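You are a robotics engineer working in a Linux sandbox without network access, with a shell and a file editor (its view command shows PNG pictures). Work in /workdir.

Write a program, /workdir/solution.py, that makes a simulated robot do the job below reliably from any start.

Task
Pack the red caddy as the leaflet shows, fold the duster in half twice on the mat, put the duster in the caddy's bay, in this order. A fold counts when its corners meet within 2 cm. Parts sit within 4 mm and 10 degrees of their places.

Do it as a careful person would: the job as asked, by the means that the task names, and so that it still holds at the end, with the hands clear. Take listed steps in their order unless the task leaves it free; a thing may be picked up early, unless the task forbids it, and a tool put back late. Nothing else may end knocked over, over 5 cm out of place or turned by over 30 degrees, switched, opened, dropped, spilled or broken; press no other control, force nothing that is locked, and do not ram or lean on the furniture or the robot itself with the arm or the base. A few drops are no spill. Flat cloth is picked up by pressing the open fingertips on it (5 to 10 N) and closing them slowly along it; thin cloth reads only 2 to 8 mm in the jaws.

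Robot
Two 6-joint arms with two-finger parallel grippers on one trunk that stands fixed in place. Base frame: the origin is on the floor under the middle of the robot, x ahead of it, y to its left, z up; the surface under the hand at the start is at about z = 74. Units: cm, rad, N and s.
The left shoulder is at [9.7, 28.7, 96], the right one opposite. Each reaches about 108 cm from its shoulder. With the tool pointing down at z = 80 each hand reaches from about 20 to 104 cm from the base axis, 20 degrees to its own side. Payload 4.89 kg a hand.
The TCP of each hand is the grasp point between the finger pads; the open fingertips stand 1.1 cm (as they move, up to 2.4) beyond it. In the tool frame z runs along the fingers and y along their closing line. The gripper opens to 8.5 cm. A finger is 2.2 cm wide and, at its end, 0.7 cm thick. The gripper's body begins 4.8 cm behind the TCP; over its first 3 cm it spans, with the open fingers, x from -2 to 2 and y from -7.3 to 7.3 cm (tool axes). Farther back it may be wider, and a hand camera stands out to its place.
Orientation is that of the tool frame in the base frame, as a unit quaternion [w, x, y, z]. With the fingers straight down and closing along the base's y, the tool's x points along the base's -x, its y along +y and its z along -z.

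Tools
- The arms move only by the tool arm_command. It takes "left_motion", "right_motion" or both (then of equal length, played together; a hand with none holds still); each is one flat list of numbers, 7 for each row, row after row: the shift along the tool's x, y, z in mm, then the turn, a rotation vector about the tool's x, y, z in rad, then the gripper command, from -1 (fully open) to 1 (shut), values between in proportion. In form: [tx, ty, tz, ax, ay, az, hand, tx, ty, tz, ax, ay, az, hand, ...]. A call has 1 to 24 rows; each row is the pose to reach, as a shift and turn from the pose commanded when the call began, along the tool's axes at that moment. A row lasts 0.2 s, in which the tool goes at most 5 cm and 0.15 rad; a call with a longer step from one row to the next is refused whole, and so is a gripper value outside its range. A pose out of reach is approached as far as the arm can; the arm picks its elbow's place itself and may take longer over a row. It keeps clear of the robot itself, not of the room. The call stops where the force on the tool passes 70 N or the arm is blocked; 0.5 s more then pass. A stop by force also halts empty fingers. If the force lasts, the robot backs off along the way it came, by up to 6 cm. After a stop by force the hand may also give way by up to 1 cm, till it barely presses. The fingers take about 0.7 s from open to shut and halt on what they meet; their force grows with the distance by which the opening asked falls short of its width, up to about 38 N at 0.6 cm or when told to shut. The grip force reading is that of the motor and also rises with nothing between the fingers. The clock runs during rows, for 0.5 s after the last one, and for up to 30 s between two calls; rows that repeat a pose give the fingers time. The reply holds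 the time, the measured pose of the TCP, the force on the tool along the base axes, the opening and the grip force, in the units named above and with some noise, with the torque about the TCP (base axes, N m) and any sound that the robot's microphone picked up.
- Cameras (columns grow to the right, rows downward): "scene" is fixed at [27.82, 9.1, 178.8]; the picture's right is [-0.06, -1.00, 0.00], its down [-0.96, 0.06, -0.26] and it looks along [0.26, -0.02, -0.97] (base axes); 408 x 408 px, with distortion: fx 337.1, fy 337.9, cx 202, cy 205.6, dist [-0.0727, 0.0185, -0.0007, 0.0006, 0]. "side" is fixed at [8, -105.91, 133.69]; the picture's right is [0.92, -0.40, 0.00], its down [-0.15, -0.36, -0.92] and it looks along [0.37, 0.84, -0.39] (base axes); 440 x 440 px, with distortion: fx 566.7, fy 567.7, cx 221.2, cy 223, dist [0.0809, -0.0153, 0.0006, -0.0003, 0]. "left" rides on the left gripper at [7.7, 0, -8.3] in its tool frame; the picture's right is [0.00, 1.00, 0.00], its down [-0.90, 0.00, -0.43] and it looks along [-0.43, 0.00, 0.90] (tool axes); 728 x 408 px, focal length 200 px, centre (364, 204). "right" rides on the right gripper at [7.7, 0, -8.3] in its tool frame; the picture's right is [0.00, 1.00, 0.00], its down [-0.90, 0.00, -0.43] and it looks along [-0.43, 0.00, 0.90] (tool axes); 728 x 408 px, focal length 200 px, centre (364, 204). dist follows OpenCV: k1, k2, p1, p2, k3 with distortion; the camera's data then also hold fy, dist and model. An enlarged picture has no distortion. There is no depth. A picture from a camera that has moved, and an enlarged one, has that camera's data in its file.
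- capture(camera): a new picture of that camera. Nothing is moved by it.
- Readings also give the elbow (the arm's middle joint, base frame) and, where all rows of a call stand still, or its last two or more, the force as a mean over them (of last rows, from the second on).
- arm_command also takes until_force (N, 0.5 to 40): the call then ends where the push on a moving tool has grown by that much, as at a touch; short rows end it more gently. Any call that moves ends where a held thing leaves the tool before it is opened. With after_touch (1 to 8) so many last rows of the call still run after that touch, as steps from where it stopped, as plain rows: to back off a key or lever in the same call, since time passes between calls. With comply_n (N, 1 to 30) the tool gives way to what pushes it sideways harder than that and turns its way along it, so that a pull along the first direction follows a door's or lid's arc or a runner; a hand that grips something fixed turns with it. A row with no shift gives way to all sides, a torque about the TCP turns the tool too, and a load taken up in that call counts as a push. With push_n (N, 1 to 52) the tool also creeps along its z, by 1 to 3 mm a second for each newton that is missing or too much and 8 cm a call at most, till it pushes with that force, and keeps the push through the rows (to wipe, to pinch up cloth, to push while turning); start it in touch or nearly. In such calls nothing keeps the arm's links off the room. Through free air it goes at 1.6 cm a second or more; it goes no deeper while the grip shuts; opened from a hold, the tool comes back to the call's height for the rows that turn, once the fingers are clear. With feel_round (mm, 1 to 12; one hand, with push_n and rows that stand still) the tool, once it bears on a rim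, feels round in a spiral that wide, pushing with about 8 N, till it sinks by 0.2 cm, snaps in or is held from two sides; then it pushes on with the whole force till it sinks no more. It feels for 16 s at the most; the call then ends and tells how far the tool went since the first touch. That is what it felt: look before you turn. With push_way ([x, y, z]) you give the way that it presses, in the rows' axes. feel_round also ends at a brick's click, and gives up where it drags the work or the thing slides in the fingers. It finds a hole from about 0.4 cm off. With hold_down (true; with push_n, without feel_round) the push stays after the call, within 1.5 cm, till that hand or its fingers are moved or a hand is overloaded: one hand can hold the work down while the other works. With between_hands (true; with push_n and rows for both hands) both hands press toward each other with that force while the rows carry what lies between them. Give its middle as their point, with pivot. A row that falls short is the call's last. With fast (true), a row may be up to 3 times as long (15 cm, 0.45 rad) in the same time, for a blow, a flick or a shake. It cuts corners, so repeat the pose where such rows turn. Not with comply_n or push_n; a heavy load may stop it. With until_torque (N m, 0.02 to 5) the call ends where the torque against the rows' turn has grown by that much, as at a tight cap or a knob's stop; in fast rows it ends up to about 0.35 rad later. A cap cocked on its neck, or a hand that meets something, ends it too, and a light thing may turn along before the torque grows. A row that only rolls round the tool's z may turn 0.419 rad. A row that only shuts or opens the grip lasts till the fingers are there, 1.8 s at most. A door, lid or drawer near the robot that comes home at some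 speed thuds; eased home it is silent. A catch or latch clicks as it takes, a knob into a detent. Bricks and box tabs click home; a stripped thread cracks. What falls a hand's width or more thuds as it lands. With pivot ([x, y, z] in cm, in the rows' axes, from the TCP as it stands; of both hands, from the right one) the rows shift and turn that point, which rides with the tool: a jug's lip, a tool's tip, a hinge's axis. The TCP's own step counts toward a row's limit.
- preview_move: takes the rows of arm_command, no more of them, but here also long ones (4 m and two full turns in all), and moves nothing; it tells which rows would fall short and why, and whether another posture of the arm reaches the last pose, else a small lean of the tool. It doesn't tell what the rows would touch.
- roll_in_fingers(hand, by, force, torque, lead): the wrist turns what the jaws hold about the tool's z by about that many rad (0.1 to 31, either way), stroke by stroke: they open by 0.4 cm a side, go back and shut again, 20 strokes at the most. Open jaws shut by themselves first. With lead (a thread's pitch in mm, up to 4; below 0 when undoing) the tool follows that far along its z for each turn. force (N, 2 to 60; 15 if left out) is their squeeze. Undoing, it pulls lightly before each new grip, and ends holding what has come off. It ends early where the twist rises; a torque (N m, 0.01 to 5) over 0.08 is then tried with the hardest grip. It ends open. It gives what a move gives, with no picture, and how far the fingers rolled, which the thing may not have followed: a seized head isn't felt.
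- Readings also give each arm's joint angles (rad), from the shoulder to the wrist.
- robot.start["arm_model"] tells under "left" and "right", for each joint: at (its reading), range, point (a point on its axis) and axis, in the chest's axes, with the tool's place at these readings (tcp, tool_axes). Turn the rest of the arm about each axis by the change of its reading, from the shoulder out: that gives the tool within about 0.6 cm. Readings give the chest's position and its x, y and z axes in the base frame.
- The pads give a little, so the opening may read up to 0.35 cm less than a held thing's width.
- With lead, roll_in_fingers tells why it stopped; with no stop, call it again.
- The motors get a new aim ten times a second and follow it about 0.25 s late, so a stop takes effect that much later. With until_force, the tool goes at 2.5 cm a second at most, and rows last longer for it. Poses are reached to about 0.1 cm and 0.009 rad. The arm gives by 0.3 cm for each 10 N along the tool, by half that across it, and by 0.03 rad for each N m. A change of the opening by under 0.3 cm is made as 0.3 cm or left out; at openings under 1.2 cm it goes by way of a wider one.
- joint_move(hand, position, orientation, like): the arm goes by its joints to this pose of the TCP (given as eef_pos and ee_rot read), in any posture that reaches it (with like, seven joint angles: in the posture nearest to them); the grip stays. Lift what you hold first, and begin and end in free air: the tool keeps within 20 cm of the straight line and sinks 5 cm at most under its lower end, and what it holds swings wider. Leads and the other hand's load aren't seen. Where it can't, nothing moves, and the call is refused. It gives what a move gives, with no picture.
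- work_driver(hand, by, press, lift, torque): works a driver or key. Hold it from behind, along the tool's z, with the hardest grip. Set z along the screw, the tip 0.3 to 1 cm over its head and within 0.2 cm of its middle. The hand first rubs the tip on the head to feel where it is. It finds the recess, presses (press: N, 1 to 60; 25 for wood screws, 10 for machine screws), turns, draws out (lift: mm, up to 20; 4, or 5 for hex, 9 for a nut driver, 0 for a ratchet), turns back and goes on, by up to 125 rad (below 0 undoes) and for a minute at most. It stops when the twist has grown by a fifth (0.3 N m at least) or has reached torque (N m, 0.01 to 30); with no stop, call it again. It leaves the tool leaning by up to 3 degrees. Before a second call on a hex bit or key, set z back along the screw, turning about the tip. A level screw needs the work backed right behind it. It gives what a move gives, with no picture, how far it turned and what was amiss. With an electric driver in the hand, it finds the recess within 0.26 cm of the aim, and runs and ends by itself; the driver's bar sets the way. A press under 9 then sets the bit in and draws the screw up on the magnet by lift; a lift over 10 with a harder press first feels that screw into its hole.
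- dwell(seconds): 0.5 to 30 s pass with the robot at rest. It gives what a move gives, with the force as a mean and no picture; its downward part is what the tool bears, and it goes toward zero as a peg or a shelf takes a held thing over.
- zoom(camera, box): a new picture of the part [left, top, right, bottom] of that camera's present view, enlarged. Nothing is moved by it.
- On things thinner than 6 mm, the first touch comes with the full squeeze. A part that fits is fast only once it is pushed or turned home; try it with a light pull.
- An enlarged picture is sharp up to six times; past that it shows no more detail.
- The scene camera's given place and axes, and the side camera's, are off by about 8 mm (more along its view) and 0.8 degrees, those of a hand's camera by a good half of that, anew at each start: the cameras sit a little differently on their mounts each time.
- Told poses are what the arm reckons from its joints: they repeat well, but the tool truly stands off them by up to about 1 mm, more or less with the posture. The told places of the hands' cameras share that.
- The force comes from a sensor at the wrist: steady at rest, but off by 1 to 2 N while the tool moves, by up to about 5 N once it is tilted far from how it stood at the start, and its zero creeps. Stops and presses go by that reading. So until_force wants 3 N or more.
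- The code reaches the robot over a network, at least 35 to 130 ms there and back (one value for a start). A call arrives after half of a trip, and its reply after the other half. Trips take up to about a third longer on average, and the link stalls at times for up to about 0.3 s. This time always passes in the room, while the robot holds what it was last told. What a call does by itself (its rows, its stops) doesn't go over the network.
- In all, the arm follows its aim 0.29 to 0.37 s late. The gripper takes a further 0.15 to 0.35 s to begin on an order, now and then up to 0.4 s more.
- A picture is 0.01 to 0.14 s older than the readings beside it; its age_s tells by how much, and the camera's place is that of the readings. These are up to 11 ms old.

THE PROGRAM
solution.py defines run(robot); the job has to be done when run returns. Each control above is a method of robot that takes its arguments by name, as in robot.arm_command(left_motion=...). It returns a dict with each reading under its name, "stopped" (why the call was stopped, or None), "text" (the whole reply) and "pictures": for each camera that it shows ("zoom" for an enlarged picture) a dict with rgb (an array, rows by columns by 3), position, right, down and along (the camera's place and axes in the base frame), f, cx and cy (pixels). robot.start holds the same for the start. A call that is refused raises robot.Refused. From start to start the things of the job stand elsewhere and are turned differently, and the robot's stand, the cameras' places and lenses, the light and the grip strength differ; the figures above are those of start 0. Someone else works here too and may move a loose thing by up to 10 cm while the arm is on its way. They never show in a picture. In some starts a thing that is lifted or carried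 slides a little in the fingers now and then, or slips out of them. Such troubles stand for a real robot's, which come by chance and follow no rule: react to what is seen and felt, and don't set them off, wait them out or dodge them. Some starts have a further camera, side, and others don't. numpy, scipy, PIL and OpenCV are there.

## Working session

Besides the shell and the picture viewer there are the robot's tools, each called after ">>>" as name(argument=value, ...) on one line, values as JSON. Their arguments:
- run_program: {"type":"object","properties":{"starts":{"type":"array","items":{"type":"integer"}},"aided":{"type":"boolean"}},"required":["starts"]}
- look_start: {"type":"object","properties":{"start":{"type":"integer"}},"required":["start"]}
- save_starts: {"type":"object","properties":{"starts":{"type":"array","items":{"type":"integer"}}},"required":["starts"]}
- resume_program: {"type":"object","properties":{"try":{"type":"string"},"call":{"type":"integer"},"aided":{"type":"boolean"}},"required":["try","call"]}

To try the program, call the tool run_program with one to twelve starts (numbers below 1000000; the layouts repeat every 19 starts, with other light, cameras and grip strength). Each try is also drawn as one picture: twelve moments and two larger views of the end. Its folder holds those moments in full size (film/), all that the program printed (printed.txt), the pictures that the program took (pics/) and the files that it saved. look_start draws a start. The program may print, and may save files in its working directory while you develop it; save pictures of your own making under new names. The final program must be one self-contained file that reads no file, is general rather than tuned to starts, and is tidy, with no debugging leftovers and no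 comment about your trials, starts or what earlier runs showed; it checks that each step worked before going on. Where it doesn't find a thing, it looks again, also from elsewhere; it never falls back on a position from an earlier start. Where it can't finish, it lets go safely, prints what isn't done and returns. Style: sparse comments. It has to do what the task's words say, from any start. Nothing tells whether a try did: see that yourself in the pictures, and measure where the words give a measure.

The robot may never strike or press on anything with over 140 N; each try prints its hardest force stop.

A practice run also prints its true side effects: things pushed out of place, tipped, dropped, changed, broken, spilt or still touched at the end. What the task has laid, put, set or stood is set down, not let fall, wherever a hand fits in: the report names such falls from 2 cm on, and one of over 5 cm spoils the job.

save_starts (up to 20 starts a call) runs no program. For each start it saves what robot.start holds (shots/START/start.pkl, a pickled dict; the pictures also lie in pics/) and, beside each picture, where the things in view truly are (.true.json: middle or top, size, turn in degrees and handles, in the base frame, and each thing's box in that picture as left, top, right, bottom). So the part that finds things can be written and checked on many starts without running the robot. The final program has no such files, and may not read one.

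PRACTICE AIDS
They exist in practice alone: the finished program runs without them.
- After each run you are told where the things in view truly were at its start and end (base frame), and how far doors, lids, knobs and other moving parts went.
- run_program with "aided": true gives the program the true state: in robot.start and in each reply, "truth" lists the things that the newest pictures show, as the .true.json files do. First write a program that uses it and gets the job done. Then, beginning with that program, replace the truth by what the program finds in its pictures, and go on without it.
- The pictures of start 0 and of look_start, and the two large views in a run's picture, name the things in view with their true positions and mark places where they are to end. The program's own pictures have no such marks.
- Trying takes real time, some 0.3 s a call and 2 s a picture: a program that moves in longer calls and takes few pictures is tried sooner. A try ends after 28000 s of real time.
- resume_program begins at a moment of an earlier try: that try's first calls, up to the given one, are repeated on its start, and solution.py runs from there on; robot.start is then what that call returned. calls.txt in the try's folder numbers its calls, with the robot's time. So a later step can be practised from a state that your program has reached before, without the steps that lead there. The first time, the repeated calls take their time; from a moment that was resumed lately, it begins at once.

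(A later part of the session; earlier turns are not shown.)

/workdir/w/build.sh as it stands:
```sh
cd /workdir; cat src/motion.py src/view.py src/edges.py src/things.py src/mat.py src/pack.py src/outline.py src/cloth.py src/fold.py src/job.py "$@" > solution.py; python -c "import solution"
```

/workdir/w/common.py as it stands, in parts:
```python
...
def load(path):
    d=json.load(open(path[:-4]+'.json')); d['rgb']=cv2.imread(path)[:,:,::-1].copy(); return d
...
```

```bash
cd /workdir; cat src/outline.py src/dbg.py src/e9.py w/p.py src/job.py; cat w/see2.sh w/see.sh
```

```text
DUSTER_SIDE, CLOTH_LEVEL = 27.6, TABLE + MAT_TOP


def yellow(rgb):
    hsv = cv2.cvtColor(cv2.GaussianBlur(rgb, (0, 0), 0.8), cv2.COLOR_RGB2HSV)
    return ((hsv[..., 0] > 16) & (hsv[..., 0] < 38) & (hsv[..., 1] > 70)).astype(np.uint8)


def flat(angle):
    return heading(angle)[:2]


def leftward(way):
    return np.array([-way[1], way[0]])


class Spot:
    """A point on the duster's edge, with the bearing from it into the cloth."""

    def __init__(self, point, inward):
        self.point, self.inward = np.array(point, float), float(inward)


class Outline:
    """The duster's silhouette, counter-clockwise in even steps."""
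    STEP = 0.25

    def __init__(self, points):
        area = cv2.contourArea(points.astype(np.float32), oriented=True)
        points = gaussian_filter1d(points if area > 0 else points[::-1], 1.0, axis=0, mode='wrap')
        closed = np.vstack([points, points[:1]])
        run = np.r_[0, np.linalg.norm(np.diff(closed, axis=0), axis=1).cumsum()]
        steps = np.arange(0, run[-1], self.STEP)
        self.points = np.stack([np.interp(steps, run, closed[:, i]) for i in (0, 1)], 1)
        moments = cv2.moments(self.points.astype(np.float32))
        self.area, self.centre = abs(area), np.array([moments['m10'], moments['m01']]) / moments['m00']

    def point(self, k, onward=0.0):
        return self.points[(k + np.round(np.divide(onward, self.STEP)).astype(int)) % len(self.points)]

    def nearest(self, point):
        return int(np.linalg.norm(self.points - point, axis=1).argmin())

    def corner(self, k, span=4.0):
        """Inner angle and inward bisector at point k."""
        ahead, behind = self.point(k, span) - self.point(k, 0.5), self.point(k, -span) - self.point(k, -0.5)
        first = np.arctan2(ahead[..., 1], ahead[..., 0])
        angle = (np.arctan2(behind[..., 1], behind[..., 0]) - first) % (2 * np.pi)
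        return angle, first + angle / 2

    def spot(self, k, span=3.0):
        return Spot(self.point(k), self.corner(k, span)[1])

    def tips(self, bluntest=2.6):
        index = np.arange(len(self.points))
        bulge = np.linalg.norm(self.points - (self.point(index, 2.0) + self.point(index, -2.0)) / 2, axis=1)
        bulge[self.corner(index, 2.0)[0] > np.pi] = 0
        peaks = index[(bulge == maximum_filter1d(bulge, 21, mode='wrap')) & (bulge > 0)]
        return [k for k in peaks if self.corner(k)[0] < bluntest]

    def straight(self, k, way, tolerance=0.8):
        """How far the outline runs straight on from point k."""
        for length in np.arange(3, 45, 0.5):
            run = self.point(k, way * np.arange(1, length, 0.5)) - self.point(k, way * 1.0)
            if np.abs(run @ leftward(unit(run[-1]))).max() > tolerance:
                break
        return length - 1

    def ends(self):
        """The two points that lie farthest apart."""
        first = self.nearest(self.points[np.linalg.norm(self.points - self.centre, axis=1).argmax()])
        second = int(np.linalg.norm(self.points - self.points[first], axis=1).argmax())
        return int(np.linalg.norm(self.points - self.points[second], axis=1).argmax()), second

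    def quadrangle(self, yaw):
        """Corners of the quadrangle that fits the straight parts, seen along yaw: far left, near left, near right, far right."""
        centre, _, angle = cv2.minAreaRect(self.points.astype(np.float32))
        pose = np.array([*centre, yaw + wrap(np.radians(angle) - yaw, np.pi / 2)])
        points = local(pose, self.points)
        half, lines = np.abs(points).max(0), []
        for axis, sign in ((0, 1), (1, 1), (0, -1), (1, -1)):
            on = points[(sign * points[:, axis] > 0.3 * half[axis]) & (np.abs(points[:, 1 - axis]) < 0.7 * half[1 - axis])]
            slope, offset = theilslopes(on[:, axis], on[:, 1 - axis], method='joint')[:2] if len(on) > 4 else (0, sign * half[axis])
            lines.append([*np.roll([1, -slope], axis), offset])
        pairs = np.stack([lines, np.roll(lines, -1, 0)], 1)
        return place(pose, np.linalg.solve(pairs[..., :2], pairs[..., 2:])[..., 0])

    def frame(self, yaw):
        """Middle of that quadrangle and its directions ahead and to the left."""
        q = self.quadrangle(yaw)
        return q.mean(0), unit(q[0] + q[3] - q[1] - q[2]), unit(q[0] + q[1] - q[2] - q[3])

    def leaves(self, origin, way):
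        """Where a ray from inside leaves the silhouette."""
        offset = self.points - origin
        return self.points[(np.abs(offset @ leftward(way)) + 100 * (offset @ way < 0)).argmin()]


import pickle
def _truth(s): return {t['name']: t for t in s.rig.reply.get('truth', [])}
def _corners(s):
    d=_truth(s).get('duster'); return np.array(d['own_corners'],float) if d else None
def _spread(s):
    c=_corners(s)
    if c is None: return None
    return np.sort(np.linalg.norm(c[:,None]-c,axis=2)[np.triu_indices(4,1)]).round(1).tolist()
def _show(s,tag):
    d=_truth(s).get('duster') or {}
    c=_corners(s); f=getattr(s,'frame',None)
    if c is None or f is None: return log(tag,'t',s.rig.reply['clock'],d.get('own_corners'),d.get('lies_open'),_spread(s))
    o,a,b,names=f
    log(tag,f"t{s.rig.reply['clock']:.0f}",' '.join(f"{names[i]}({(c[i,:2]-o)@a:.1f},{(c[i,:2]-o)@b:.1f},{c[i,2]-74.5:.1f})" for i in sorted(range(4),key=lambda i:names[i])),_spread(s)[-1] if _spread(s)[-1]<12 else _spread(s)[:2])
def _rel(s,a):
    c=_corners(s)
    if c is None: return ''
    d=c-(a.read('eef_pos')+a.rot[:,2]*2.4)
    return [(i,(a.rot.T@d[i]).round(1).tolist()) for i in range(4) if norm(d[i])<5]
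REC=[]
def _keep(s,tag,view,**more):
    pic={k:v for k,v in view.picture.items() if k!='rgb'}
    pic['png']=cv2.imencode('.png',view.rgb)[1]
    REC.append(dict(tag=tag,pic=pic,origin=view.origin,axes=view.axes,c=_corners(s),t=s.rig.reply['clock'],mat=s.mat,caddy=s.caddy,**more))
    pickle.dump(REC,open('rec.pkl','wb'))
Job.corners,Job.spread,Job.show,Job.rel,Job.keep=_corners,_spread,_show,_rel,_keep
def from_truth(robot):
    job=Job(robot); job.scene.whole(); T=_truth(job)
    job.mat=np.r_[T['mat']['top'][:2],np.radians(T['mat']['yaw']+90)]
    c=T['breakdown caddy']; job.caddy=np.r_[c['centre'][:2],np.radians(c['yaw']+90)]
    for a in (job.rig.left,job.rig.right): a.width=a.opening
    return job

def name_corners(job,way):
    """T/B by height within each pair; a = leading end in fold 2."""
    c=job.corners(); on=np.array([-way[1],way[0]]); order=np.argsort(c[:,:2]@on); names={}
    for end,pair in (('b',order[:2]),('a',order[2:])):
        lo,hi=sorted(pair,key=lambda i:c[i,2]); names[lo]='B'+end; names[hi]='T'+end
    return names
def strip_setup(robot,flipb=False):
    job=from_truth(robot); d=Duster(job); job.side=Camera(job.rig,'side'); job.lcam=Camera(job.rig,'left',job.rig.left)
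    d.park()
    v=job.scene.close_up(place(job.mat,block((0,0),(22,22),74,76))); job.scene.fix=calibrate_on_mat([v.picture],job.mat)
    way=heading(job.mat[2]+0.75*np.pi)[:2]; on=np.array([-way[1],way[0]])
    names=name_corners(job,way)
    if flipb: names={i:{'Tb':'Bb','Bb':'Tb'}.get(n,n) for i,n in names.items()}
    job.ix={n:i for i,n in names.items()}
    job.frame=(job.mat[:2],-on,-way,names); job.show('start')
    return job,d,d.outline(View(v.picture,job.scene.fix)),way,on
def stack_setup(robot,names={0:'Bb',1:'Tb',2:'Ta',3:'Ba'}):
    job=from_truth(robot); d=Duster(job); job.side=Camera(job.rig,'side')
    v=job.scene.close_up(place(job.mat,block((0,0),(22,22),74,76))); job.scene.fix=calibrate_on_mat([v.picture],job.mat)
    way=heading(job.mat[2]+0.75*np.pi)[:2]; on=np.array([-way[1],way[0]])
    job.ix={n:i for i,n in names.items()}
    job.frame=(job.mat[:2],-on,-way,names); job.show('start')
    return job,d,d.outline(View(v.picture,job.scene.fix)),way,on

def tidy(job,d,o,ix,names,stagger,rounds=4):
    L,R=d.arms; hands=d.hands; way,on=d.first_way,d.second_way
    q=o.quadrangle(bearing(way)); spots={R:Spot(q[1],bearing(way-on)),L:Spot(q[2],bearing(on+way))}; end={R:'a',L:'b'}
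    for k in range(rounds+1):
        for a,v in zip(spots,d.peek(spots)): job.keep('f1'+end[a],v,names=names,spot=(spots[a].point,-flat(spots[a].inward)),outline=o.points)
        c=job.corners()[:,:2]; err={a:c[ix['B'+e]]+stagger*way-c[ix['T'+e]] for a,e in end.items()}
        if max(map(norm,err.values()))<0.45 or max(map(norm,err.values()))>6.5 or k==rounds: break
        hands.slide({a:(c[ix['T'+e]]+2.5*flat(spots[a].inward),err[a]) for a,e in end.items()}); job.show(' slid')
def fold2(job,d,outline,inset=0.25,lean=0.4,width=5.6,cwidth=5.6,regrip=None,press=0.25,order='both',cinset=0.2,clean=0.35):
    hands=d.hands; left,right=d.arms
    middle, way, onward = outline.frame(bearing(d.first_way))
    hem, crease = outline.leaves(middle, -way), outline.leaves(middle, way)
    def aim(arm, edge, inset, lean):
        out = arm.side * way
        return hands.aim(arm, edge - out * (inset + 1.1 * np.cos(lean)), bearing(onward), width if arm is right else cwidth, out, lean=lean)
    hands.hover({left: aim(left, crease, cinset, clean), right: aim(right, hem, 0, lean)}, 3)
    seen = d.hem_seen(hem, way); log('hem',round((seen-hem)@way,2))
    hands.touch({left: aim(left, crease, cinset, clean), right: aim(right, seen, inset, lean)}, 3)
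    def pic(tag): job.keep(tag,job.hand_camera.close_up(block(hands.tip(right),(5,5),hands.tip(right)[2]-1,hands.tip(right)[2]+3)))
    job.show(' touched'); job.keep('x',d.cameras[left].close_up(block(middle,(12,12),74,77)))
    for arms in {'HC':([right],[left]),'CH':([left],[right]),'both':(d.arms,)}[order]:
        hands.gather(arms, press=press); job.show(f' gathered {[a.opening for a in d.arms]}'); 
    pic('gathered')
    if regrip:
        eased = right.pos + regrip[0] * UP
        right.follow(dict(pos=eased), dict(width=regrip[1]), dict(pos=eased - at(regrip[2] * way, 0), step=0.4), dict(count=2))
        right.move(width=0); job.show(f' regripped {right.opening}'); pic('regripped')
    hands.lay_doubled(onward)
def run(robot):
    job=from_truth(robot); job.hand_camera.fix=np.array(FIX); d=Duster(job); way,on=d.first_way,d.second_way
    d.hands.park()
    job.scene.fix=calibrate_on_mat([job.scene.close_up(place(job.mat,block((0,0),(22,24),74,76))).picture],job.mat)
    ix={n:i for i,n in NAMES.items()}; job.frame=(d.site[:2],-on,-way,NAMES); job.show('start')
    o=d.look(); tidy(job,d,o,ix,NAMES,STAGGER); o=d.look(); job.show(f'TIDY {o.area:.0f}')
    m,w,on2=o.frame(bearing(way)); L,R=d.arms; hands=d.hands
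    def creasepic(tag):
        hands.hover({L:hands.aim(L,o.leaves(m,w)+1.0*w,bearing(on2),8.0,w,lean=0.5)},3); L.move(hold=1)
        job.keep(tag,d.cameras[L].close_up(block(o.leaves(m,w),(11,11),74,77)))
    if IRON:
        creasepic('touched')
        for s in (-10.3,-3.5,3.5,10.3):
            hands.touch({L:hands.aim(L,o.leaves(m+s*on2,w)-IRON*w,bearing(on2),3.0,w)},3); L.follow(dict(pos=L.pos-0.3*UP),dict(count=3))
        L.move(L.pos+3*UP); job.show('ironed'); creasepic('touched'); o=d.look()
    if PUSH:
        m,w,on2=o.frame(bearing(way)); hem=o.leaves(m,-w); R=d.arms[1]
        R.move(at(hem,84),d.hands.aim(R,hem,bearing(on2),5.6,-w)['rot'])
        d.hands.slide({R:(hem+1.3*w,PUSH*w)},5.6); job.show('pushed')
        if RETIDY is not None: tidy(job,d,o,ix,NAMES,RETIDY); o=d.look()
    fold2(job,d,o,**P); o=d.look(); job.show(f'FOLD2 {o.area:.0f}')
    d.peek({d.arms[1]:Spot(o.quadrangle(bearing(way))[2],bearing(on+way))})
NAMES={0:'Tb',1:'Bb',2:'Ba',3:'Ta'}; FIX=[-0.009,0.002,0.002,-0.125,-0.041,-0.364]
STAGGER=-0.2; IRON=1.0; PUSH=1.8; RETIDY=None; P=dict(width=5.2,cwidth=5.2,lean=0.6,inset=-0.15,order='HC',cinset=-0.7,clean=0.5)


class Job:
    def __init__(self, robot):
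        self.rig = Rig(robot)
        self.scene, self.hand_camera = Camera(self.rig, 'scene'), Camera(self.rig, 'right', self.rig.right)
        self.caddy = self.mat = None
        self.packer = Packer(self)

    def stand_aside(self, arm):
        arm.follow(dict(pos=at(arm.pos, max(arm.pos[2], 104))), dict(pos=[36, arm.side * 60, 106], rot=tool_down(0)))

    def sightings(self):
        """Pictures of the table, the cheapest first."""
        if self.caddy is not None:
            self.packer.look_from_above(self.caddy, 28)
        yield self.hand_camera.whole()
        yield self.scene.whole()
        self.stand_aside(self.rig.right)
        yield self.scene.whole()
        for spot in ((55, -30), (75, -30), (60, 0)):
            self.rig.right.move([*spot, 108], tool_down(0), hold=1)
            yield self.hand_camera.whole()

    def find_caddy(self):
        for view in self.sightings():
            caddy = spot_caddy(view)
            if caddy is None:
                continue
            self.packer.look_from_above(caddy, 28, caddy[2])
            self.caddy = spot_caddy(self.hand_camera.whole())
            if self.caddy is not None:
                return
        raise Failed('the caddy was not found')

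    def find_mat(self):
        for aside in (28, 0, -28):
            self.packer.look_from_above(place(self.caddy, (0, aside)), 32, width=0.0)
            self.mat = spot_mat(self.hand_camera.whole(), self.caddy)
            if self.mat is not None:
                return
        raise Failed('the mat was not found')

    def pack_caddy(self):
        self.find_caddy()
        home = self.caddy
        self.packer.slide_caddy(self.packer.nearest_workplace())
        self.packer.calibrate()
        self.find_mat()
        log('mat', self.mat, 'home', home)  #DBG
        self.packer.pack_all()
        self.packer.slide_caddy(home)

    def truth(self):  #DBG
        return {t['name']: t for t in self.rig.reply.get('truth', [])}  #DBG

    def note(self, tag, part):  #DBG
        t = self.truth().get(part.name)  #DBG
        log(part.name[:8], tag, 't', self.rig.reply['clock'], 'w', self.rig.right.opening, f'lean {tilt(self.rig.right.rot):.2f}', part.pos.round(2), *([(t['centre'] - part.pos).round(2), t['yaw'], t['tilt']] if t else []))  #DBG


def run(robot):
    job = Job(robot)
    try:
        job.stand_aside(job.rig.left)
        job.pack_caddy()
    except Failed as trouble:
        print(f'Not done: {trouble}.')
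cd /workdir; d=$(ls -d runs/* | tail -1); cut -c1-170 $d/log.txt
python3 - <<F
import cv2,pickle,numpy as np
R=pickle.load(open('$d/rec.pkl','rb'))
ims=[cv2.imdecode(r['pic']['png'],1)[...,::-1] for r in R if r['tag'] in ('touched','gathered','regripped')]
cv2.imwrite('w/a.png',np.hstack([cv2.convertScaleAbs(i[60:408,60:668],alpha=1.2) for i in ims]))
F
cd /workdir; d=$(ls -d runs/* | tail -1); cut -c1-170 $d/log.txt; python3 w/tile.py w/a.png ${2:-3} ${3:-0.7} $(ls $d/pics/*zoom.png | tail -${1:-6})
```

```bash
cd /workdir; cat src/motion.py src/view.py src/mat.py; cat src/e8.py
```

```text
from functools import cached_property, lru_cache
from itertools import product

import numpy as np
import cv2
from scipy.ndimage import gaussian_filter1d, maximum_filter1d
from scipy.optimize import least_squares
from scipy.spatial.transform import Rotation
from scipy.stats import theilslopes

UP = np.array([0.0, 0.0, 1.0])
FULL_OPEN = 8.5
ARM_LENGTH, WRIST_OFFSET, WRIST_LINK, WRIST_TO_TCP = 81.7, 13.4, 10.0, 24.2


def log(*words):  #DBG
    with open('log.txt', 'a') as file:  #DBG
        print(*words, file=file)  #DBG
  #DBG
  #DBG
class Failed(Exception):
    pass


def unit(v):
    v = np.asarray(v, float)
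    return v / max(np.linalg.norm(v), 1e-9)


def norm(v):
    return float(np.linalg.norm(v))


def at(xy, z):
    return np.array([xy[0], xy[1], z], float)


def heading(angle):
    return np.array([np.cos(angle), np.sin(angle), 0.0])


def bearing(v):
    return float(np.arctan2(v[1], v[0]))


def wrap(angle, period=2 * np.pi):
    return (angle + period / 2) % period - period / 2


def turn(rotvec):
    return Rotation.from_rotvec(rotvec).as_matrix()


def rotvec(matrix):
    return Rotation.from_matrix(matrix).as_rotvec()


def tool_down(yaw, lean=0.0):
    """Tool axes with the fingers down; lean > 0 swings them away from the camera's side."""
    return turn(UP * yaw) @ turn([0, -lean, 0]) @ np.diag([-1.0, 1.0, -1.0])


def tip_length(opening):
    """How far the fingertips stand beyond the TCP."""
    return np.sqrt(5.715 ** 2 - (opening / 2 - 0.5) ** 2) - 3.28


class Arm:
    def __init__(self, rig, name):
        self.rig, self.name = rig, name
        self.width = FULL_OPEN
        self.side = 1 if name == 'left' else -1
        joints = np.array(rig.reply['arm_model'][name]['point'], float)
        self.shoulder = joints[0] + rig.reply['chest position']
        self.sync()

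    def read(self, key):
        return np.array(self.rig.reply[f'{self.name}_{key}'], float)

    def measured(self):
        w, x, y, z = self.read('ee_rot')
        return self.read('eef_pos'), Rotation.from_quat([x, y, z, w]).as_matrix()

    def sync(self):
        self.pos, self.rot = self.measured()

    @property
    def opening(self):
        return float(self.read('opening'))

    def radial(self, pos):
        """Bearing of the arm's plane when the wrist is over pos."""
        out = (pos - self.shoulder)[:2]
        return bearing(out) + self.side * np.arcsin(min(1, WRIST_OFFSET / norm(out)))

    def slack(self, pos, rot):
        """Reach to spare at this tool pose."""
        wrist = pos - WRIST_TO_TCP * rot[:, 2]
        across = heading(self.radial(wrist) + np.pi / 2)
        span = wrist - WRIST_LINK * unit(np.cross(rot[:, 2], across)) - self.shoulder
        return ARM_LENGTH - norm(span - across * (span @ across))

    def within_reach(self, pos, rot, spare=2.0):
        pos = np.array(pos, float)
        for _ in range(80):
            if self.slack(pos, rot) >= spare:
                break
            pos -= at(unit((pos - self.shoulder)[:2]), 0)
        return pos

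    def roll(self, pos, rot):
        """Turn of the wrist's last joint from its middle."""
        wrist = pos - WRIST_TO_TCP * rot[:, 2]
        link = unit(np.cross(rot[:, 2], heading(self.radial(wrist) + np.pi / 2)))
        return float(np.arctan2(link @ rot[:, 1], -link @ rot[:, 0]))

    def leaning(self, tip, rot, spare=2.0, most=1.2):
        """The pose that holds the shut fingertips at `tip`, leaned outward as far as the reach asks."""
        axis = heading(self.radial(tip) - np.pi / 2)
        for lean in np.arange(0, most, 0.04):
            leaned = turn(axis * lean) @ rot
            pos = tip - leaned[:, 2] * tip_length(0)
            if self.slack(pos, leaned) >= spare:
                break
        return dict(pos=pos, rot=leaned)

    def hull(self, pos, rot):
        """Balls (x, y, z, radius) that cover the hand, its camera, the wrist and the forearm."""
        x, y, z = rot.T
        wrist = pos - WRIST_TO_TCP * z
        across = heading(self.radial(wrist) + np.pi / 2)
        knee = wrist - WRIST_LINK * unit(np.cross(z, across))
        cuff = knee + self.side * WRIST_OFFSET * across
        span = cuff - self.shoulder
        rise = np.sqrt(max(41 ** 2 - span @ span / 4, 0))
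        elbow = self.shoulder + span * 0.52 + rise * unit(np.cross(span, across))
        rods = [(pos + 1.5 * z, pos - 4 * z, 2.0), (pos - 7 * z - 3.5 * y, pos - 7 * z + 3.5 * y, 2.7),
                (pos - 9 * z, wrist - 2 * z, 4.4), (pos + 7.7 * x - 9.5 * z, pos + 4 * x - 13 * z, 2.7),
                (wrist, knee, 4.5), (knee, cuff, 5.5), (cuff, elbow, 5.5)]
        return np.array([[*(a + (b - a) * t), radius] for a, b, radius in rods
                         for t in np.linspace(0, 1, int(norm(b - a) / radius) + 2)])

    def rows(self, poses):
        out = []
        for pos, rot, width in poses:
            out += [*(10 * self.rot.T @ (pos - self.pos)), *rotvec(self.rot.T @ rot),
                    np.clip(1 - 2 * width / FULL_OPEN, -1, 1)]
        return [round(float(v), 5) for v in out]

    def line(self, pos=None, rot=None, width=None, step=4.5, count=None, start=None):
        p0, r0, w0 = start or (self.pos, self.rot, self.width)
        p1 = p0 if pos is None else np.asarray(pos, float)
        r1 = r0 if rot is None else rot
        w1 = w0 if width is None else width
        roll = 0.0
        if norm(rotvec(r0.T @ r1)) > 1.5:
            roll = self.roll(p1, r1) - self.roll(p0, r0)
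        swing = rotvec(r0.T @ r1 @ turn(-UP * roll))
        count = max(count or 1, int(np.ceil(max(norm(p1 - p0) / step, (norm(swing) + abs(roll)) / 0.145))))
        return [(p0 + (p1 - p0) * t, r0 @ turn(swing * t) @ turn(UP * roll * t), w0 + (w1 - w0) * t)
                for t in np.arange(1, count + 1) / count]

    def play(self, poses, **options):
        return self.rig.play({self: poses}, **options)

    def path(self, *legs):
        poses = []
        for leg in legs:
            poses += self.line(**leg, start=poses[-1] if poses else None)
        return poses

    def follow(self, *legs, **options):
        return self.play(self.path(*legs), **options)

    def move(self, pos=None, rot=None, width=None, step=4.5, count=None, hold=0, **options):
        poses = self.line(pos, rot, width, step, count)
        return self.play(poses + poses[-1:] * hold, **options)


class Rig:
    def __init__(self, robot):
        self.robot = robot
        self.reply = robot.start
        self.left, self.right = Arm(self, 'left'), Arm(self, 'right')

    def clearance(self, left, right):
        a, b = self.left.hull(*left[:2]), self.right.hull(*right[:2])
        return float((np.linalg.norm(a[:, None, :3] - b[:, :3], axis=2) - a[:, None, 3] - b[:, 3]).min())

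    def in_step(self, legs):
        """Poses for several arms that pass each of their legs at the same time."""
        plans = {arm: [] for arm in legs}
        for stage in zip(*legs.values()):
            starts = [poses[-1] if poses else None for poses in plans.values()]
            count = max(len(arm.line(**leg, start=start)) for arm, leg, start in zip(legs, stage, starts))
            for arm, leg, start in zip(legs, stage, starts):
                plans[arm] += arm.line(**{**leg, 'count': count}, start=start)
        return plans

    def together(self, legs, **options):
        return self.play(self.in_step(legs), **options)

    def play(self, plans, **options):
        length = max(map(len, plans.values()))
        plans = {arm: poses + poses[-1:] * (length - len(poses)) for arm, poses in plans.items()}
        for first in range(0, length, 24):
            chunk = {arm: poses[first:first + 24] for arm, poses in plans.items()}
            motions = {f'{arm.name}_motion': arm.rows(poses) for arm, poses in chunk.items()}
            self.reply = self.robot.arm_command(**motions, **options)
            stopped = self.reply['stopped']
            for arm, poses in chunk.items():
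                arm.pos, arm.rot, arm.width = poses[-1]
                if norm(arm.read('eef_pos') - arm.pos) > 0.8 and norm(arm.read('contact_force')) < 10:
                    stopped = stopped or 'short of its aim'
            if stopped or 'push_n' in options:
                for arm in chunk:
                    arm.sync()
            if stopped:
                return stopped
        return None


class View:
    """A picture with its camera; `fix` is a small turn and shift in the camera's own axes."""

    def __init__(self, picture, fix=np.zeros(6)):
        self.picture, self.rgb = picture, picture['rgb']
        axes = np.array([picture['right'], picture['down'], picture['along']], float).T
        self.axes = axes @ turn(fix[:3])
        self.origin = np.array(picture['position'], float) + axes @ fix[3:]
        self.focal = np.array([picture['f'], picture.get('fy', picture['f'])])
        self.centre = np.array([picture['cx'], picture['cy']]) - 0.5
        self.dist = np.array(picture.get('dist', np.zeros(5)), float)
        self.size = np.array(self.rgb.shape[1::-1])

    @cached_property
    def tones(self):
        return cv2.GaussianBlur(np.log(self.rgb.astype(np.float32) + 40), (0, 0), 1.0)

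    def distort(self, p):
        k1, k2, p1, p2, k3 = self.dist
        x, y = p[..., 0], p[..., 1]
        r2 = np.minimum(x * x + y * y, 2.0)
        gain = 1 + r2 * (k1 + r2 * (k2 + r2 * k3))
        return np.stack([x * gain + 2 * p1 * x * y + p2 * (r2 + 2 * x * x),
                         y * gain + p1 * (r2 + 2 * y * y) + 2 * p2 * x * y], -1)

    def project(self, points):
        local = (np.asarray(points, float) - self.origin) @ self.axes
        p = local[..., :2] / np.maximum(local[..., 2:], 1e-3)
        return (self.distort(p) if self.dist.any() else p) * self.focal + self.centre

    def rays(self, pixels):
        seen = p = (np.asarray(pixels, float) - self.centre) / self.focal
        for _ in range(5 if self.dist.any() else 0):
            p = p + seen - self.distort(p)
        return np.concatenate([p, np.ones_like(p[..., :1])], -1) @ self.axes.T

    def on_level(self, pixels, z):
        rays = self.rays(pixels)
        return self.origin + rays * ((z - self.origin[2]) / np.minimum(rays[..., 2:], -1e-3))


def sample(image, pixels):
    pixels = np.asarray(pixels, np.float32)
    flat = pixels.reshape(-1, pixels.shape[-2], 2)
    values = cv2.remap(image, flat[..., 0], flat[..., 1], cv2.INTER_LINEAR, borderMode=cv2.BORDER_REPLICATE)
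    return values.reshape(pixels.shape[:-1] + image.shape[2:])


def in_picture(view, pixels, margin=2):
    return ((pixels > margin) & (pixels < view.size - 1 - margin)).all(-1)


def outside(points, size):
    """Signed distance from a rectangle (two sizes) or a circle (one size) about the origin."""
    if len(size) == 1:
        return np.linalg.norm(points, axis=-1) - size[0] / 2
    q = np.abs(points) - np.array(size) / 2
    return np.linalg.norm(np.maximum(q, 0), axis=-1) + np.minimum(q.max(-1), 0)


class Camera:
    def __init__(self, rig, name, arm=None):
        self.rig, self.name, self.arm = rig, name, arm
        self.first = rig.robot.start['pictures'].get(name) or rig.robot.capture(camera=name)['pictures'][name]
        self.fix = np.zeros(6)
        if arm:
            pos, rot = arm.measured()
            self.mount = {key: rot.T @ self.first[key] for key in ('right', 'down', 'along')}
            self.offset = rot.T @ (self.first['position'] - pos)

    def present(self):
        picture = dict(self.first)
        if self.arm:
            pos, rot = self.arm.measured()
            picture.update({key: rot @ axis for key, axis in self.mount.items()}, position=pos + rot @ self.offset)
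        return View(picture, self.fix)

    def whole(self):
        return View(self.rig.robot.capture(camera=self.name)['pictures'][self.name], self.fix)

    def close_up(self, points):
        """An enlarged picture that holds these points."""
        view = self.present()
        pixels = np.clip(view.project(points), 0, view.size)
        low, high = pixels.min(0), pixels.max(0)
        share = max(((high - low) / view.size).max(), 1 / 6)
        if share > 0.9:
            return self.whole()
        half = view.size * share / 2
        middle = np.clip((low + high) / 2, half, view.size - half)
        box = [int(round(v)) for v in (*(middle - half), *(middle + half))]
        return View(self.rig.robot.zoom(camera=self.name, box=box)['pictures']['zoom'], self.fix)


def place(pose, points):
    """From the flat frame (x, y, yaw) of a thing to the base frame."""
    points = np.array(points, float)
    c, s = np.cos(pose[2]), np.sin(pose[2])
    points[..., :2] = points[..., :2] @ np.array([[c, s], [-s, c]]) + pose[:2]
    return points


def local(pose, points):
    c, s = np.cos(pose[2]), np.sin(pose[2])
    return (np.asarray(points, float)[..., :2] - pose[:2]) @ np.array([[c, -s], [s, c]])


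def block(centre, half, low, high):
    return np.array([[centre[0] + a * half[0], centre[1] + b * half[1], z]
                     for a in (-1, 1) for b in (-1, 1) for z in (low, high)], float)


def room_left(points, obstacles):
    return min(float(np.maximum(outside(local(pose, points), size), points[..., 2] - top).min())
               for pose, size, top in obstacles)


def blueness(rgb):
    rgb = rgb.astype(np.float32) + 8
    return (rgb[..., 2] - rgb[..., 0]) / (rgb[..., 2] + rgb[..., 0])


def spot_mat(view, caddy):
    """The mat's place: a rectangle near the caddy that is greyer than the blue top around it."""
    blue, points = top_view(view, blueness(view.rgb) + 2, caddy, 70, TABLE)
    light = top_view(view, view.tones.mean(2), caddy, 70, TABLE)[0]
    from_caddy = outside(local(caddy, points), CADDY_SIZE)
    beside = (from_caddy > 2) & (from_caddy < 10) & (blue > 2.05)
    if beside.sum() < 50:
        return None
    greyer = np.percentile(blue[beside], 70) - blue
    alike = np.abs(light - np.median(light[beside])) < 0.3
    top, grey = np.float32(alike & (np.abs(greyer) < 0.07)), np.float32(alike & (greyer > 0.07) & (greyer < 0.28))
    steps = np.stack(np.meshgrid(*[np.arange(-28, 28.1, 0.5)] * 2, indexing='ij'), -1)
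    found = []
    for yaw in caddy[2] + np.arange(-0.3, 0.31, 0.05):
        away = outside(local([0, 0, yaw], steps), MAT_SIZE)
        outer, inner = (away > 0) & (away < 2), (away < 0) & (away > -3)
        score = (cv2.filter2D(top, -1, np.float32(outer / outer.sum() - inner / inner.sum()))
                 + cv2.filter2D(grey, -1, np.float32(inner / inner.sum()))) * (from_caddy > 14)
        found.append((score.max(), [*points.reshape(-1, 2)[score.argmax()], yaw]))
    score, mat = max(found)
    log('   mat', score)  #DBG
    return fit_mat(view, np.array(mat)) if score > 0.8 else None


def mat_edges(view, mat, search):
    """Per side of the mat: its outward normal, the height of the edge seen, and pixels on that edge."""
    blue = cv2.GaussianBlur(blueness(view.rgb), (0, 0), 0.8)
    pitch = 0.45 * norm(view.origin - at(mat, TABLE)) / view.focal[0]
    steps = np.arange(-search - 17 * pitch, search + 17 * pitch, pitch)
    found = []
    for axis, sign in ((0, 1), (0, -1), (1, 1), (1, -1)):
        out = np.eye(2)[axis] * sign
        z = TABLE + (0 if local(mat, view.origin) @ out > MAT_SIZE[axis] / 2 else MAT_TOP)
        lines = np.zeros((40, len(steps), 3)) + [0, 0, z]
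        lines[..., axis] = sign * (MAT_SIZE[axis] / 2 + steps)
        lines[..., 1 - axis] = np.linspace(-0.46, 0.46, 40)[:, None] * MAT_SIZE[1 - axis]
        pixels = view.project(place(mat, lines))
        profile = sample(blue, pixels)
        rise = np.where(in_picture(view, pixels[:, 8:]) & in_picture(view, pixels[:, :-8]) & (profile[:, :-8] > -0.08),
                        profile[:, 8:] - profile[:, :-8], 0)[:, 12:-12]
        points = []
        for row, k in enumerate(rise.argmax(1) + 16):
            inner, outer = profile[row, k - 10:k - 5].mean(), profile[row, k + 6:k + 11].mean()
            if 0.06 < outer - inner < 0.3 and inner > -0.08 and rise[row].max() > 0.04:
                share = np.clip((outer - profile[row, k - 5:k + 6]) / (outer - inner), 0, 1).sum()
                points.append([np.interp(k - 5.5 + share, np.arange(len(steps)), pixels[row, :, i]) for i in (0, 1)])
        if len(points) > 5:
            found.append((out, z, np.array(points)))
    return found


def mat_misfit(view, mat, edges):
    return np.concatenate([local(mat, view.on_level(pixels, z)) @ out - np.abs(out) @ MAT_SIZE / 2
                           for out, z, pixels in edges])


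def fit_mat(view, mat):
    for search in (3.0, 1.0, 0.4):
        edges = mat_edges(view, mat, search)
        if len(edges) < 3:
            return None
        mat = least_squares(lambda x: mat_misfit(view, x, edges), mat, loss='cauchy', f_scale=search / 6).x
    return mat


def calibrate_on_mat(pictures, mat):
    fix = np.zeros(6)
    for search in (3.5, 1.2, 0.4):
        edges = [mat_edges(View(p, fix), mat, search) for p in pictures]
        if sum(map(len, edges)) < 3:
            return None

        def misfit(x):
            return np.concatenate([mat_misfit(View(p, x), mat, e) for p, e in zip(pictures, edges) if e]
                                  + [0.07 * x / FIX_SPREAD])
        fix = least_squares(misfit, fix, loss='cauchy', f_scale=search / 4).x
    return fix

_play=Rig.play
def play(self,plans,**kw):
    r=_play(self,plans,**kw)
    if r and 'until_force' not in kw and getattr(self,'loud',0):
        import re,traceback
        log('   STOP',[f.name for f in traceback.extract_stack()[-5:-1]],r[:80],re.findall(r'(?:left|right) hand out of reach[^\n]*',self.reply['text']))
    return r
Rig.play=play
def cycle(job,d,near):
    L,R=d.arms; hands=d.hands; job.frame=None
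    middles=d.spread_out(near)
    c=job.corners(); l=local(d.site,c)
    names={i:('T' if l[i,0]>0 else 'B')+('b' if l[i,1]>0 else 'a') for i in range(4)}
    if len(set(names.values()))<4: log('BAD NAMES'); names=dict(enumerate(('Ta','Tb','Ba','Bb')))
    ix={n:i for i,n in names.items()}; way,on=d.first_way,d.second_way
    log('middles',[(round(norm(m-c[ix['T'+e],:2]),1),round(norm(m-c[ix['B'+e],:2]),1)) for m,e in zip(middles,'ba')],'held',np.sign(local(d.site,d.held)[0]))
    job.frame=(d.site[:2],-on,-way,names); d.held=None
    if not d.fold_once(middles): return log('FAIL fold_once')
    o=d.look(); job.show(f'FOLD1 {o.area:.0f}')
    if not 330<o.area<440: return
    q=o.quadrangle(bearing(way)); spots={'a':(q[1],unit(on-way)),'b':(q[2],unit(-on-way))}
    def peek(e): job.keep('f1'+e,d.peek(*spots[e]),names=names,spot=spots[e],outline=o.points)
    peek('a'); peek('b')
    for k in range(3):
        c=job.corners(); err={e:(c[ix['B'+e]]-c[ix['T'+e]])[:2] for e in 'ab'}
        if max(map(norm,err.values()))<1.0 or max(map(norm,err.values()))>6: break
        e=max('ab',key=lambda e:err[e]@spots[e][1]+0.3*norm(err[e])); T=c[ix['T'+e],:2]; sg=1 if e=='a' else -1
        if err[e]@way>0.7 and err[e]@way>abs(err[e]@on): p=T+9*way-sg*3*on; shift=way*(err[e]@way)
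        else: p=T-2.3*spots[e][1]; shift=err[e]
        hands.slide(R,p,shift); job.show(f' nudged {e} at {((p-T)@-on).round(1),((p-T)@-way).round(1)} by {(shift@-on).round(1),(shift@-way).round(1)}'.replace('np.float64',''))
        peek(e)
    o=d.look(); job.show(f'TIDY1 {o.area:.0f}')
    if job.spread()[1]>2.2: return
    if not d.fold_again(o): return log('FAIL fold_again')
    o=d.look(); job.show(f'FOLD2 {o.area:.0f}')
    if o.area>260: return
    spot=(o.quadrangle(bearing(way))[2],unit(-on-way))
    job.keep('f2',d.peek(*spot),names=names,spot=spot,outline=o.points)
    for k in range(2):
        c=job.corners()[:,:2]; err=(c[ix['Ba']]+c[ix['Ta']]-c[ix['Bb']]-c[ix['Tb']])/2
        if not 0.6<norm(err)<4: break
        hands.slide(R,c[ix['Tb']]-2.3*spot[1],err); job.show(f' nudged by {(err@-on).round(1),(err@-way).round(1)}'.replace('np.float64',''))
        job.keep('f2',d.peek(*spot),names=names,spot=spot,outline=o.points)
    o=d.look(); job.show(f'TIDY2 {o.area:.0f}')
    if not d.put_in_bay(o): return log('FAIL bay')
    bay=place(job.caddy,BAY_PLACE); job.frame=(bay,flat(job.caddy[2]+np.pi/2),flat(job.caddy[2]),names)
    o=d.look(bay); job.show(f'BAY {o.area:.0f}')
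    spot=(o.quadrangle(job.caddy[2])[0],flat(job.caddy[2]+np.pi/4))
    job.keep('bay',d.peek(*spot),names=names,spot=spot,outline=o.points)
    return bay
def run(robot):
    if robot.start['clock']>5: job=from_truth(robot)
    else: job=Job(robot); job.stand_aside(job.rig.left); job.pack_caddy(); log('PACKED',job.rig.reply['clock'])
    job.rig.loud=1
    d=Duster(job); d.hands.park()
    job.scene.fix=calibrate_on_mat([job.scene.close_up(place(job.mat,block((0,0),(22,24),74,76))).picture],job.mat)
    near=place(job.mat,(10,30))
    for k in range(CYCLES):
        try: near=cycle(job,d,near)
        except Failed as e: log('FAILED',e); break
CYCLES=1
```

```bash
cd /workdir; for r in 048 049 050 051 052 053; do echo == $r; cut -c1-170 runs/${r}*/log.txt; done; ls runs | tail -20; nproc
```

```text
== 048
start t518 Ba(-14.1,6.4,0.9) Bb(13.3,7.6,0.1) Ta(-11.6,5.8,0.5) Tb(15.2,4.0,0.7) [2.6, 4.1]
 slid t534 Ba(-14.2,6.4,0.2) Bb(13.3,7.6,0.1) Ta(-14.0,5.7,0.3) Tb(13.2,7.1,0.8) [0.8, 0.9]
TIDY 357 t540 Ba(-14.2,6.4,0.2) Bb(13.3,7.6,0.1) Ta(-14.0,5.7,0.3) Tb(13.2,7.1,0.8) [0.8, 0.9]
hem 0.15
 gathered [0.85, 0.95] t555 Ba(-12.0,7.5,1.1) Bb(13.3,7.1,0.1) Ta(-11.4,5.6,0.6) Tb(11.1,7.1,0.7) [2.1, 2.3]
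   hang t559 Ba(7.3,-3.2,0.1) Bb(8.6,-7.7,0.1) Ta(9.9,3.3,5.4) Tb(12.4,4.2,4.0) [3.1, 4.7]
   laid [0.27, 0.85] t564 Ba(7.8,-3.7,0.1) Bb(9.5,-7.6,0.1) Ta(4.6,2.8,0.4) Tb(6.6,5.3,0.8) [3.2, 4.3]
FOLD2 229 t571 Ba(7.8,-3.7,0.1) Bb(9.5,-7.6,0.1) Ta(4.5,2.7,0.4) Tb(6.4,5.4,0.8) [3.4, 4.3]
== 049
start t518 Ba(-14.1,6.4,0.9) Bb(13.3,7.6,0.1) Ta(-11.6,5.8,0.5) Tb(15.2,4.0,0.7) [2.6, 4.1]
 slid t534 Ba(-14.2,6.4,0.2) Bb(13.3,7.6,0.1) Ta(-14.1,5.6,0.3) Tb(13.2,7.0,0.8) [0.9, 0.9]
TIDY 359 t540 Ba(-14.2,6.4,0.2) Bb(13.3,7.6,0.1) Ta(-14.1,5.6,0.3) Tb(13.2,7.0,0.8) [0.9, 0.9]
hem 0.3
 gathered [0.95, 0.88] t552 Ba(-12.1,7.4,0.5) Bb(13.3,6.8,0.1) Ta(-11.5,5.4,0.4) Tb(11.2,6.7,0.7) [2.1, 2.1]
 regripped 0.31 t560 Ba(-11.8,7.6,0.3) Bb(13.3,6.5,0.1) Ta(-11.2,5.3,0.3) Tb(11.2,6.6,0.6) [2.1, 2.3]
   hang t565 Ba(9.7,5.9,4.6) Bb(14.4,2.4,2.2) Ta(11.2,2.9,6.0) Tb(14.6,2.7,3.9) 6.3
   laid [0.27, 0.27] t569 Ba(6.7,6.2,0.1) Bb(9.5,3.3,0.1) Ta(3.9,3.0,0.4) Tb(8.1,3.3,0.7) 5.6
FOLD2 179 t576 Ba(6.6,6.1,0.1) Bb(9.5,3.3,0.1) Ta(3.9,3.0,0.5) Tb(8.1,3.4,0.7) 5.6
== 050
start t518 Ba(-14.1,6.4,0.9) Bb(13.3,7.6,0.1) Ta(-11.6,5.8,0.5) Tb(15.2,4.0,0.7) [2.6, 4.1]
 slid t534 Ba(-14.3,6.4,0.2) Bb(13.3,7.6,0.1) Ta(-14.1,5.6,0.3) Tb(13.2,6.9,0.8) [0.8, 1.0]
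TIDY 359 t540 Ba(-14.3,6.4,0.2) Bb(13.3,7.6,0.1) Ta(-14.1,5.6,0.3) Tb(13.2,6.9,0.8) [0.8, 1.0]
hem 0.3
 gathered [0.31, 0.27] t561 Ba(-12.9,6.2,1.2) Bb(11.3,8.2,0.1) Ta(-12.1,3.7,0.7) Tb(10.5,6.7,0.8) [1.8, 2.6]
 regripped 0.27 t565 Ba(-12.9,6.2,1.2) Bb(11.4,8.3,0.1) Ta(-11.8,3.9,0.5) Tb(10.6,6.8,0.8) [1.8, 2.7]
   hang t570 Ba(9.9,5.4,3.4) Bb(11.5,5.2,3.5) Ta(10.5,3.5,4.8) Tb(13.1,4.7,4.5) 3.4
   laid [0.31, 0.27] t574 Ba(7.8,6.0,0.1) Bb(7.7,5.9,0.3) Ta(5.2,3.0,0.4) Tb(6.6,5.3,1.2) 4.0
FOLD2 198 t579 Ba(7.8,6.0,0.1) Bb(7.8,5.9,0.3) Ta(5.2,3.1,0.4) Tb(6.6,5.4,1.2) 3.9
== 051
start t518 Ba(-14.1,6.4,0.9) Bb(13.3,7.6,0.1) Ta(-11.6,5.8,0.5) Tb(15.2,4.0,0.7) [2.6, 4.1]
 slid t534 Ba(-14.2,6.4,0.2) Bb(13.3,7.6,0.1) Ta(-14.0,5.5,0.3) Tb(13.1,7.0,0.8) [0.9, 1.0]
TIDY 359 t541 Ba(-14.2,6.4,0.2) Bb(13.3,7.6,0.1) Ta(-14.0,5.5,0.3) Tb(13.1,7.0,0.8) [0.9, 1.0]
hem 0.3
 touched t552 Ba(-14.3,6.4,0.2) Bb(13.3,7.6,0.1) Ta(-13.9,5.4,0.3) Tb(13.2,6.9,0.8) [1.0, 1.0]
 gathered [5.2, 0.37] t556 Ba(-13.3,7.1,0.2) Bb(11.4,8.7,0.1) Ta(-12.9,6.2,0.3) Tb(11.2,8.1,0.7) [0.8, 1.0]
 gathered [0.31, 0.37] t564 Ba(-13.2,6.5,0.7) Bb(11.5,8.3,0.1) Ta(-12.4,4.4,0.5) Tb(11.0,6.4,0.8) [2.1, 2.2]
   hang t569 Ba(10.1,5.6,3.4) Bb(12.2,5.0,3.6) Ta(10.0,3.5,4.8) Tb(13.8,3.3,4.3) 4.4
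   laid [0.31, 0.31] t573 Ba(7.5,6.2,0.1) Bb(7.6,5.9,0.2) Ta(5.6,3.5,0.6) Tb(7.0,4.6,1.6) 3.4
FOLD2 191 t578 Ba(7.5,6.2,0.1) Bb(7.6,5.9,0.2) Ta(5.6,3.5,0.6) Tb(7.1,4.7,1.6) 3.4
== 052
start t518 Ba(-14.1,6.4,0.9) Bb(13.3,7.6,0.1) Ta(-11.6,5.8,0.5) Tb(15.2,4.0,0.7) [2.6, 4.1]
 slid t534 Ba(-14.2,6.4,0.2) Bb(13.3,7.6,0.1) Ta(-14.0,5.5,0.3) Tb(13.2,7.1,0.7) [0.8, 0.9]
TIDY 359 t540 Ba(-14.2,6.4,0.2) Bb(13.3,7.6,0.1) Ta(-14.0,5.5,0.3) Tb(13.2,7.1,0.7) [0.8, 0.9]
hem 0.35
 touched t550 Ba(-14.2,6.4,0.2) Bb(13.3,7.6,0.1) Ta(-14.0,5.4,0.3) Tb(13.2,7.1,0.7) [0.8, 1.1]
 gathered [5.2, 0.31] t554 Ba(-13.2,7.1,0.2) Bb(11.2,8.8,0.1) Ta(-12.8,6.2,0.3) Tb(11.5,8.2,0.7) [0.9, 1.1]
 gathered [0.51, 0.31] t558 Ba(-13.3,6.8,0.3) Bb(11.2,7.4,0.1) Ta(-12.7,4.9,0.3) Tb(11.4,6.2,0.7) [1.4, 1.9]
   hang t562 Ba(9.5,6.6,3.3) Bb(11.9,4.8,3.3) Ta(10.2,4.4,4.1) Tb(13.2,3.7,3.6) 4.6
   laid [0.27, 0.27] t567 Ba(7.4,6.7,0.1) Bb(7.8,5.4,0.5) Ta(6.2,4.5,0.8) Tb(7.5,4.4,2.0) 3.0
FOLD2 194 t571 Ba(7.4,6.7,0.1) Bb(7.8,5.4,0.5) Ta(6.2,4.5,0.8) Tb(7.5,4.7,2.0) 2.8
== 053
start t518 Ba(-14.1,6.4,0.9) Bb(13.3,7.6,0.1) Ta(-11.6,5.8,0.5) Tb(15.2,4.0,0.7) [2.6, 4.1]
 slid t535 Ba(-14.2,6.4,0.2) Bb(13.3,7.6,0.1) Ta(-13.8,6.7,0.1) Tb(12.9,8.9,0.6) [0.5, 1.4]
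 slid t546 Ba(-14.2,6.4,0.6) Bb(13.3,7.6,0.1) Ta(-13.9,6.6,3.3) Tb(12.7,8.6,0.7) [1.3, 2.7]
TIDY 376 t552 Ba(-14.2,6.4,0.3) Bb(13.3,7.6,0.1) Ta(-17.1,6.2,0.1) Tb(8.3,12.2,0.3) [2.9, 6.7]
ironed t581 Ba(-14.2,6.4,0.1) Bb(13.3,7.5,0.1) Ta(-17.3,5.5,0.1) Tb(8.5,12.3,0.3) [3.2, 6.8]
pushed t599 Ba(-13.8,6.6,0.1) Bb(13.3,7.5,0.1) Ta(-16.5,5.7,0.1) Tb(8.3,12.4,0.4) [2.8, 7.0]
hem 1.9
 touched t608 Ba(-13.8,6.6,0.1) Bb(13.3,7.5,0.1) Ta(-16.5,5.7,0.1) Tb(8.3,12.4,0.4) [2.8, 7.0]
 gathered [5.24, 0.37] t613 Ba(-13.9,6.5,0.2) Bb(13.2,7.6,0.1) Ta(-14.8,7.4,0.1) Tb(5.5,13.6,0.3) [1.3, 9.8]
 gathered [0.0, 0.37] t625 Ba(-14.0,6.4,0.2) Bb(13.1,7.6,0.1) Ta(-14.9,7.3,0.1) Tb(5.4,13.6,0.3) [1.3, 9.8]
   hang t630 Ba(-12.6,7.9,0.1) Bb(13.1,7.6,0.1) Ta(10.0,9.4,5.7) Tb(6.3,12.4,5.2) [4.8, 6.7]
   laid [0.0, 0.27] t634 Ba(-13.4,7.0,0.9) Bb(13.1,7.6,0.1) Ta(2.5,7.5,1.2) Tb(1.1,12.5,0.1) [5.3, 10.6]
FOLD2 208 t641 Ba(-13.4,6.9,1.0) Bb(13.1,7.6,0.1) Ta(2.6,7.6,1.0) Tb(1.1,12.5,0.1) [5.3, 10.5]
034_start7
035_start7
036_start7
037_start7
038_start7
039_start7
040_start7
041_start7
042_start7
043_start7
044_start7
045_start13
046_start13
047_start13
048_start13
049_start13
050_start13
051_start13
052_start13
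053_start13
2
```

```bash
cd /workdir; python3 - <<F
import cv2,pickle,numpy as np
R=pickle.load(open('runs/053_start13/rec.pkl','rb'))
print([(r['tag'],round(r['t'])) for r in R])
ims=[cv2.imdecode(r['pic']['png'],1)[...,::-1] for r in R if r['tag'] in ('f1a','f1b')]
ims=[cv2.resize(i,None,fx=.6,fy=.6,interpolation=cv2.INTER_AREA) for i in ims]
rows=[np.hstack(ims[i:i+2]) for i in range(0,len(ims),2)]
cv2.imwrite('w/a.png',np.vstack(rows))
F
grep -n -i "dust" runs/053_start13/printed.txt | head -5; ls runs/053_start13; sed -n 1,200p runs/053_start13/calls.txt | cut -c1-150 | sed -n 280,312p
```

```text
[('f1a', 524), ('f1b', 524), ('f1a', 536), ('f1b', 536), ('f1a', 548), ('f1b', 548), ('touched', 557), ('touched', 584), ('hem', 602), ('x', 608), ('gathered', 625)]
calls.txt
film
film.png
log.txt
pics
printed.txt
rec.pkl
solution.py
```

View /workdir/w/a.png

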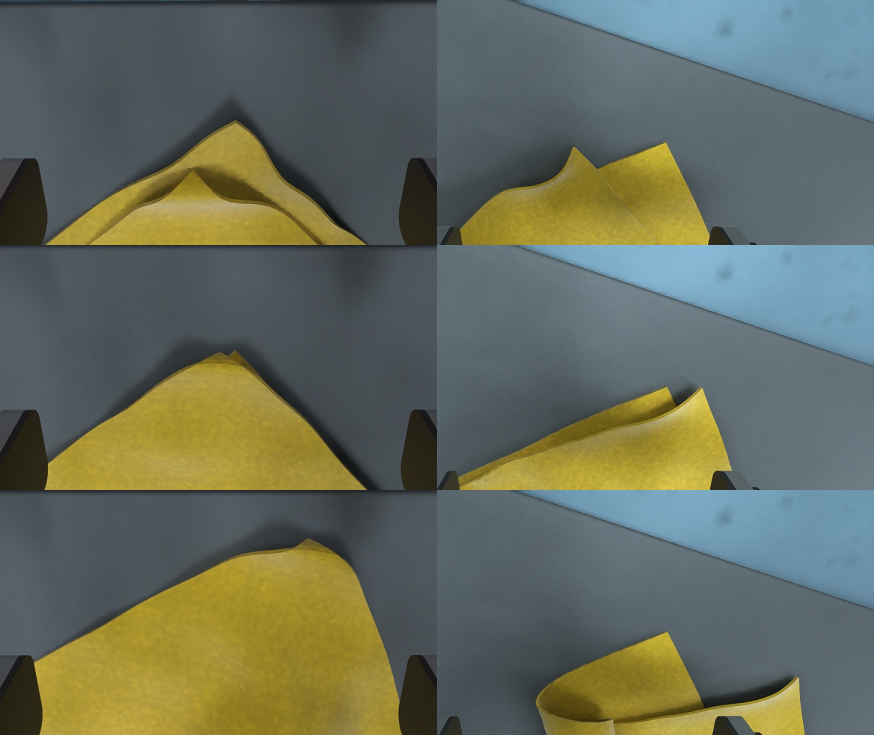

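```bash
cd /workdir; cat > w/p.py <<'F'
NAMES={0:'Tb',1:'Bb',2:'Ba',3:'Ta'}; FIX=[-0.009,0.002,0.002,-0.125,-0.041,-0.364]
STAGGER=0.1; IRON=1.0; PUSH=1.8; RETIDY=None; P=dict(width=5.2,cwidth=5.2,lean=0.6,inset=-0.15,order='HC',cinset=-0.7,clean=0.5)
F
sed -i 's/max(map(norm,err.values()))<0.45/max(map(norm,err.values()))<0.7/' src/e9.py
sh w/build.sh src/dbg.py src/e9.py w/p.py
```

```text
(no output)
```

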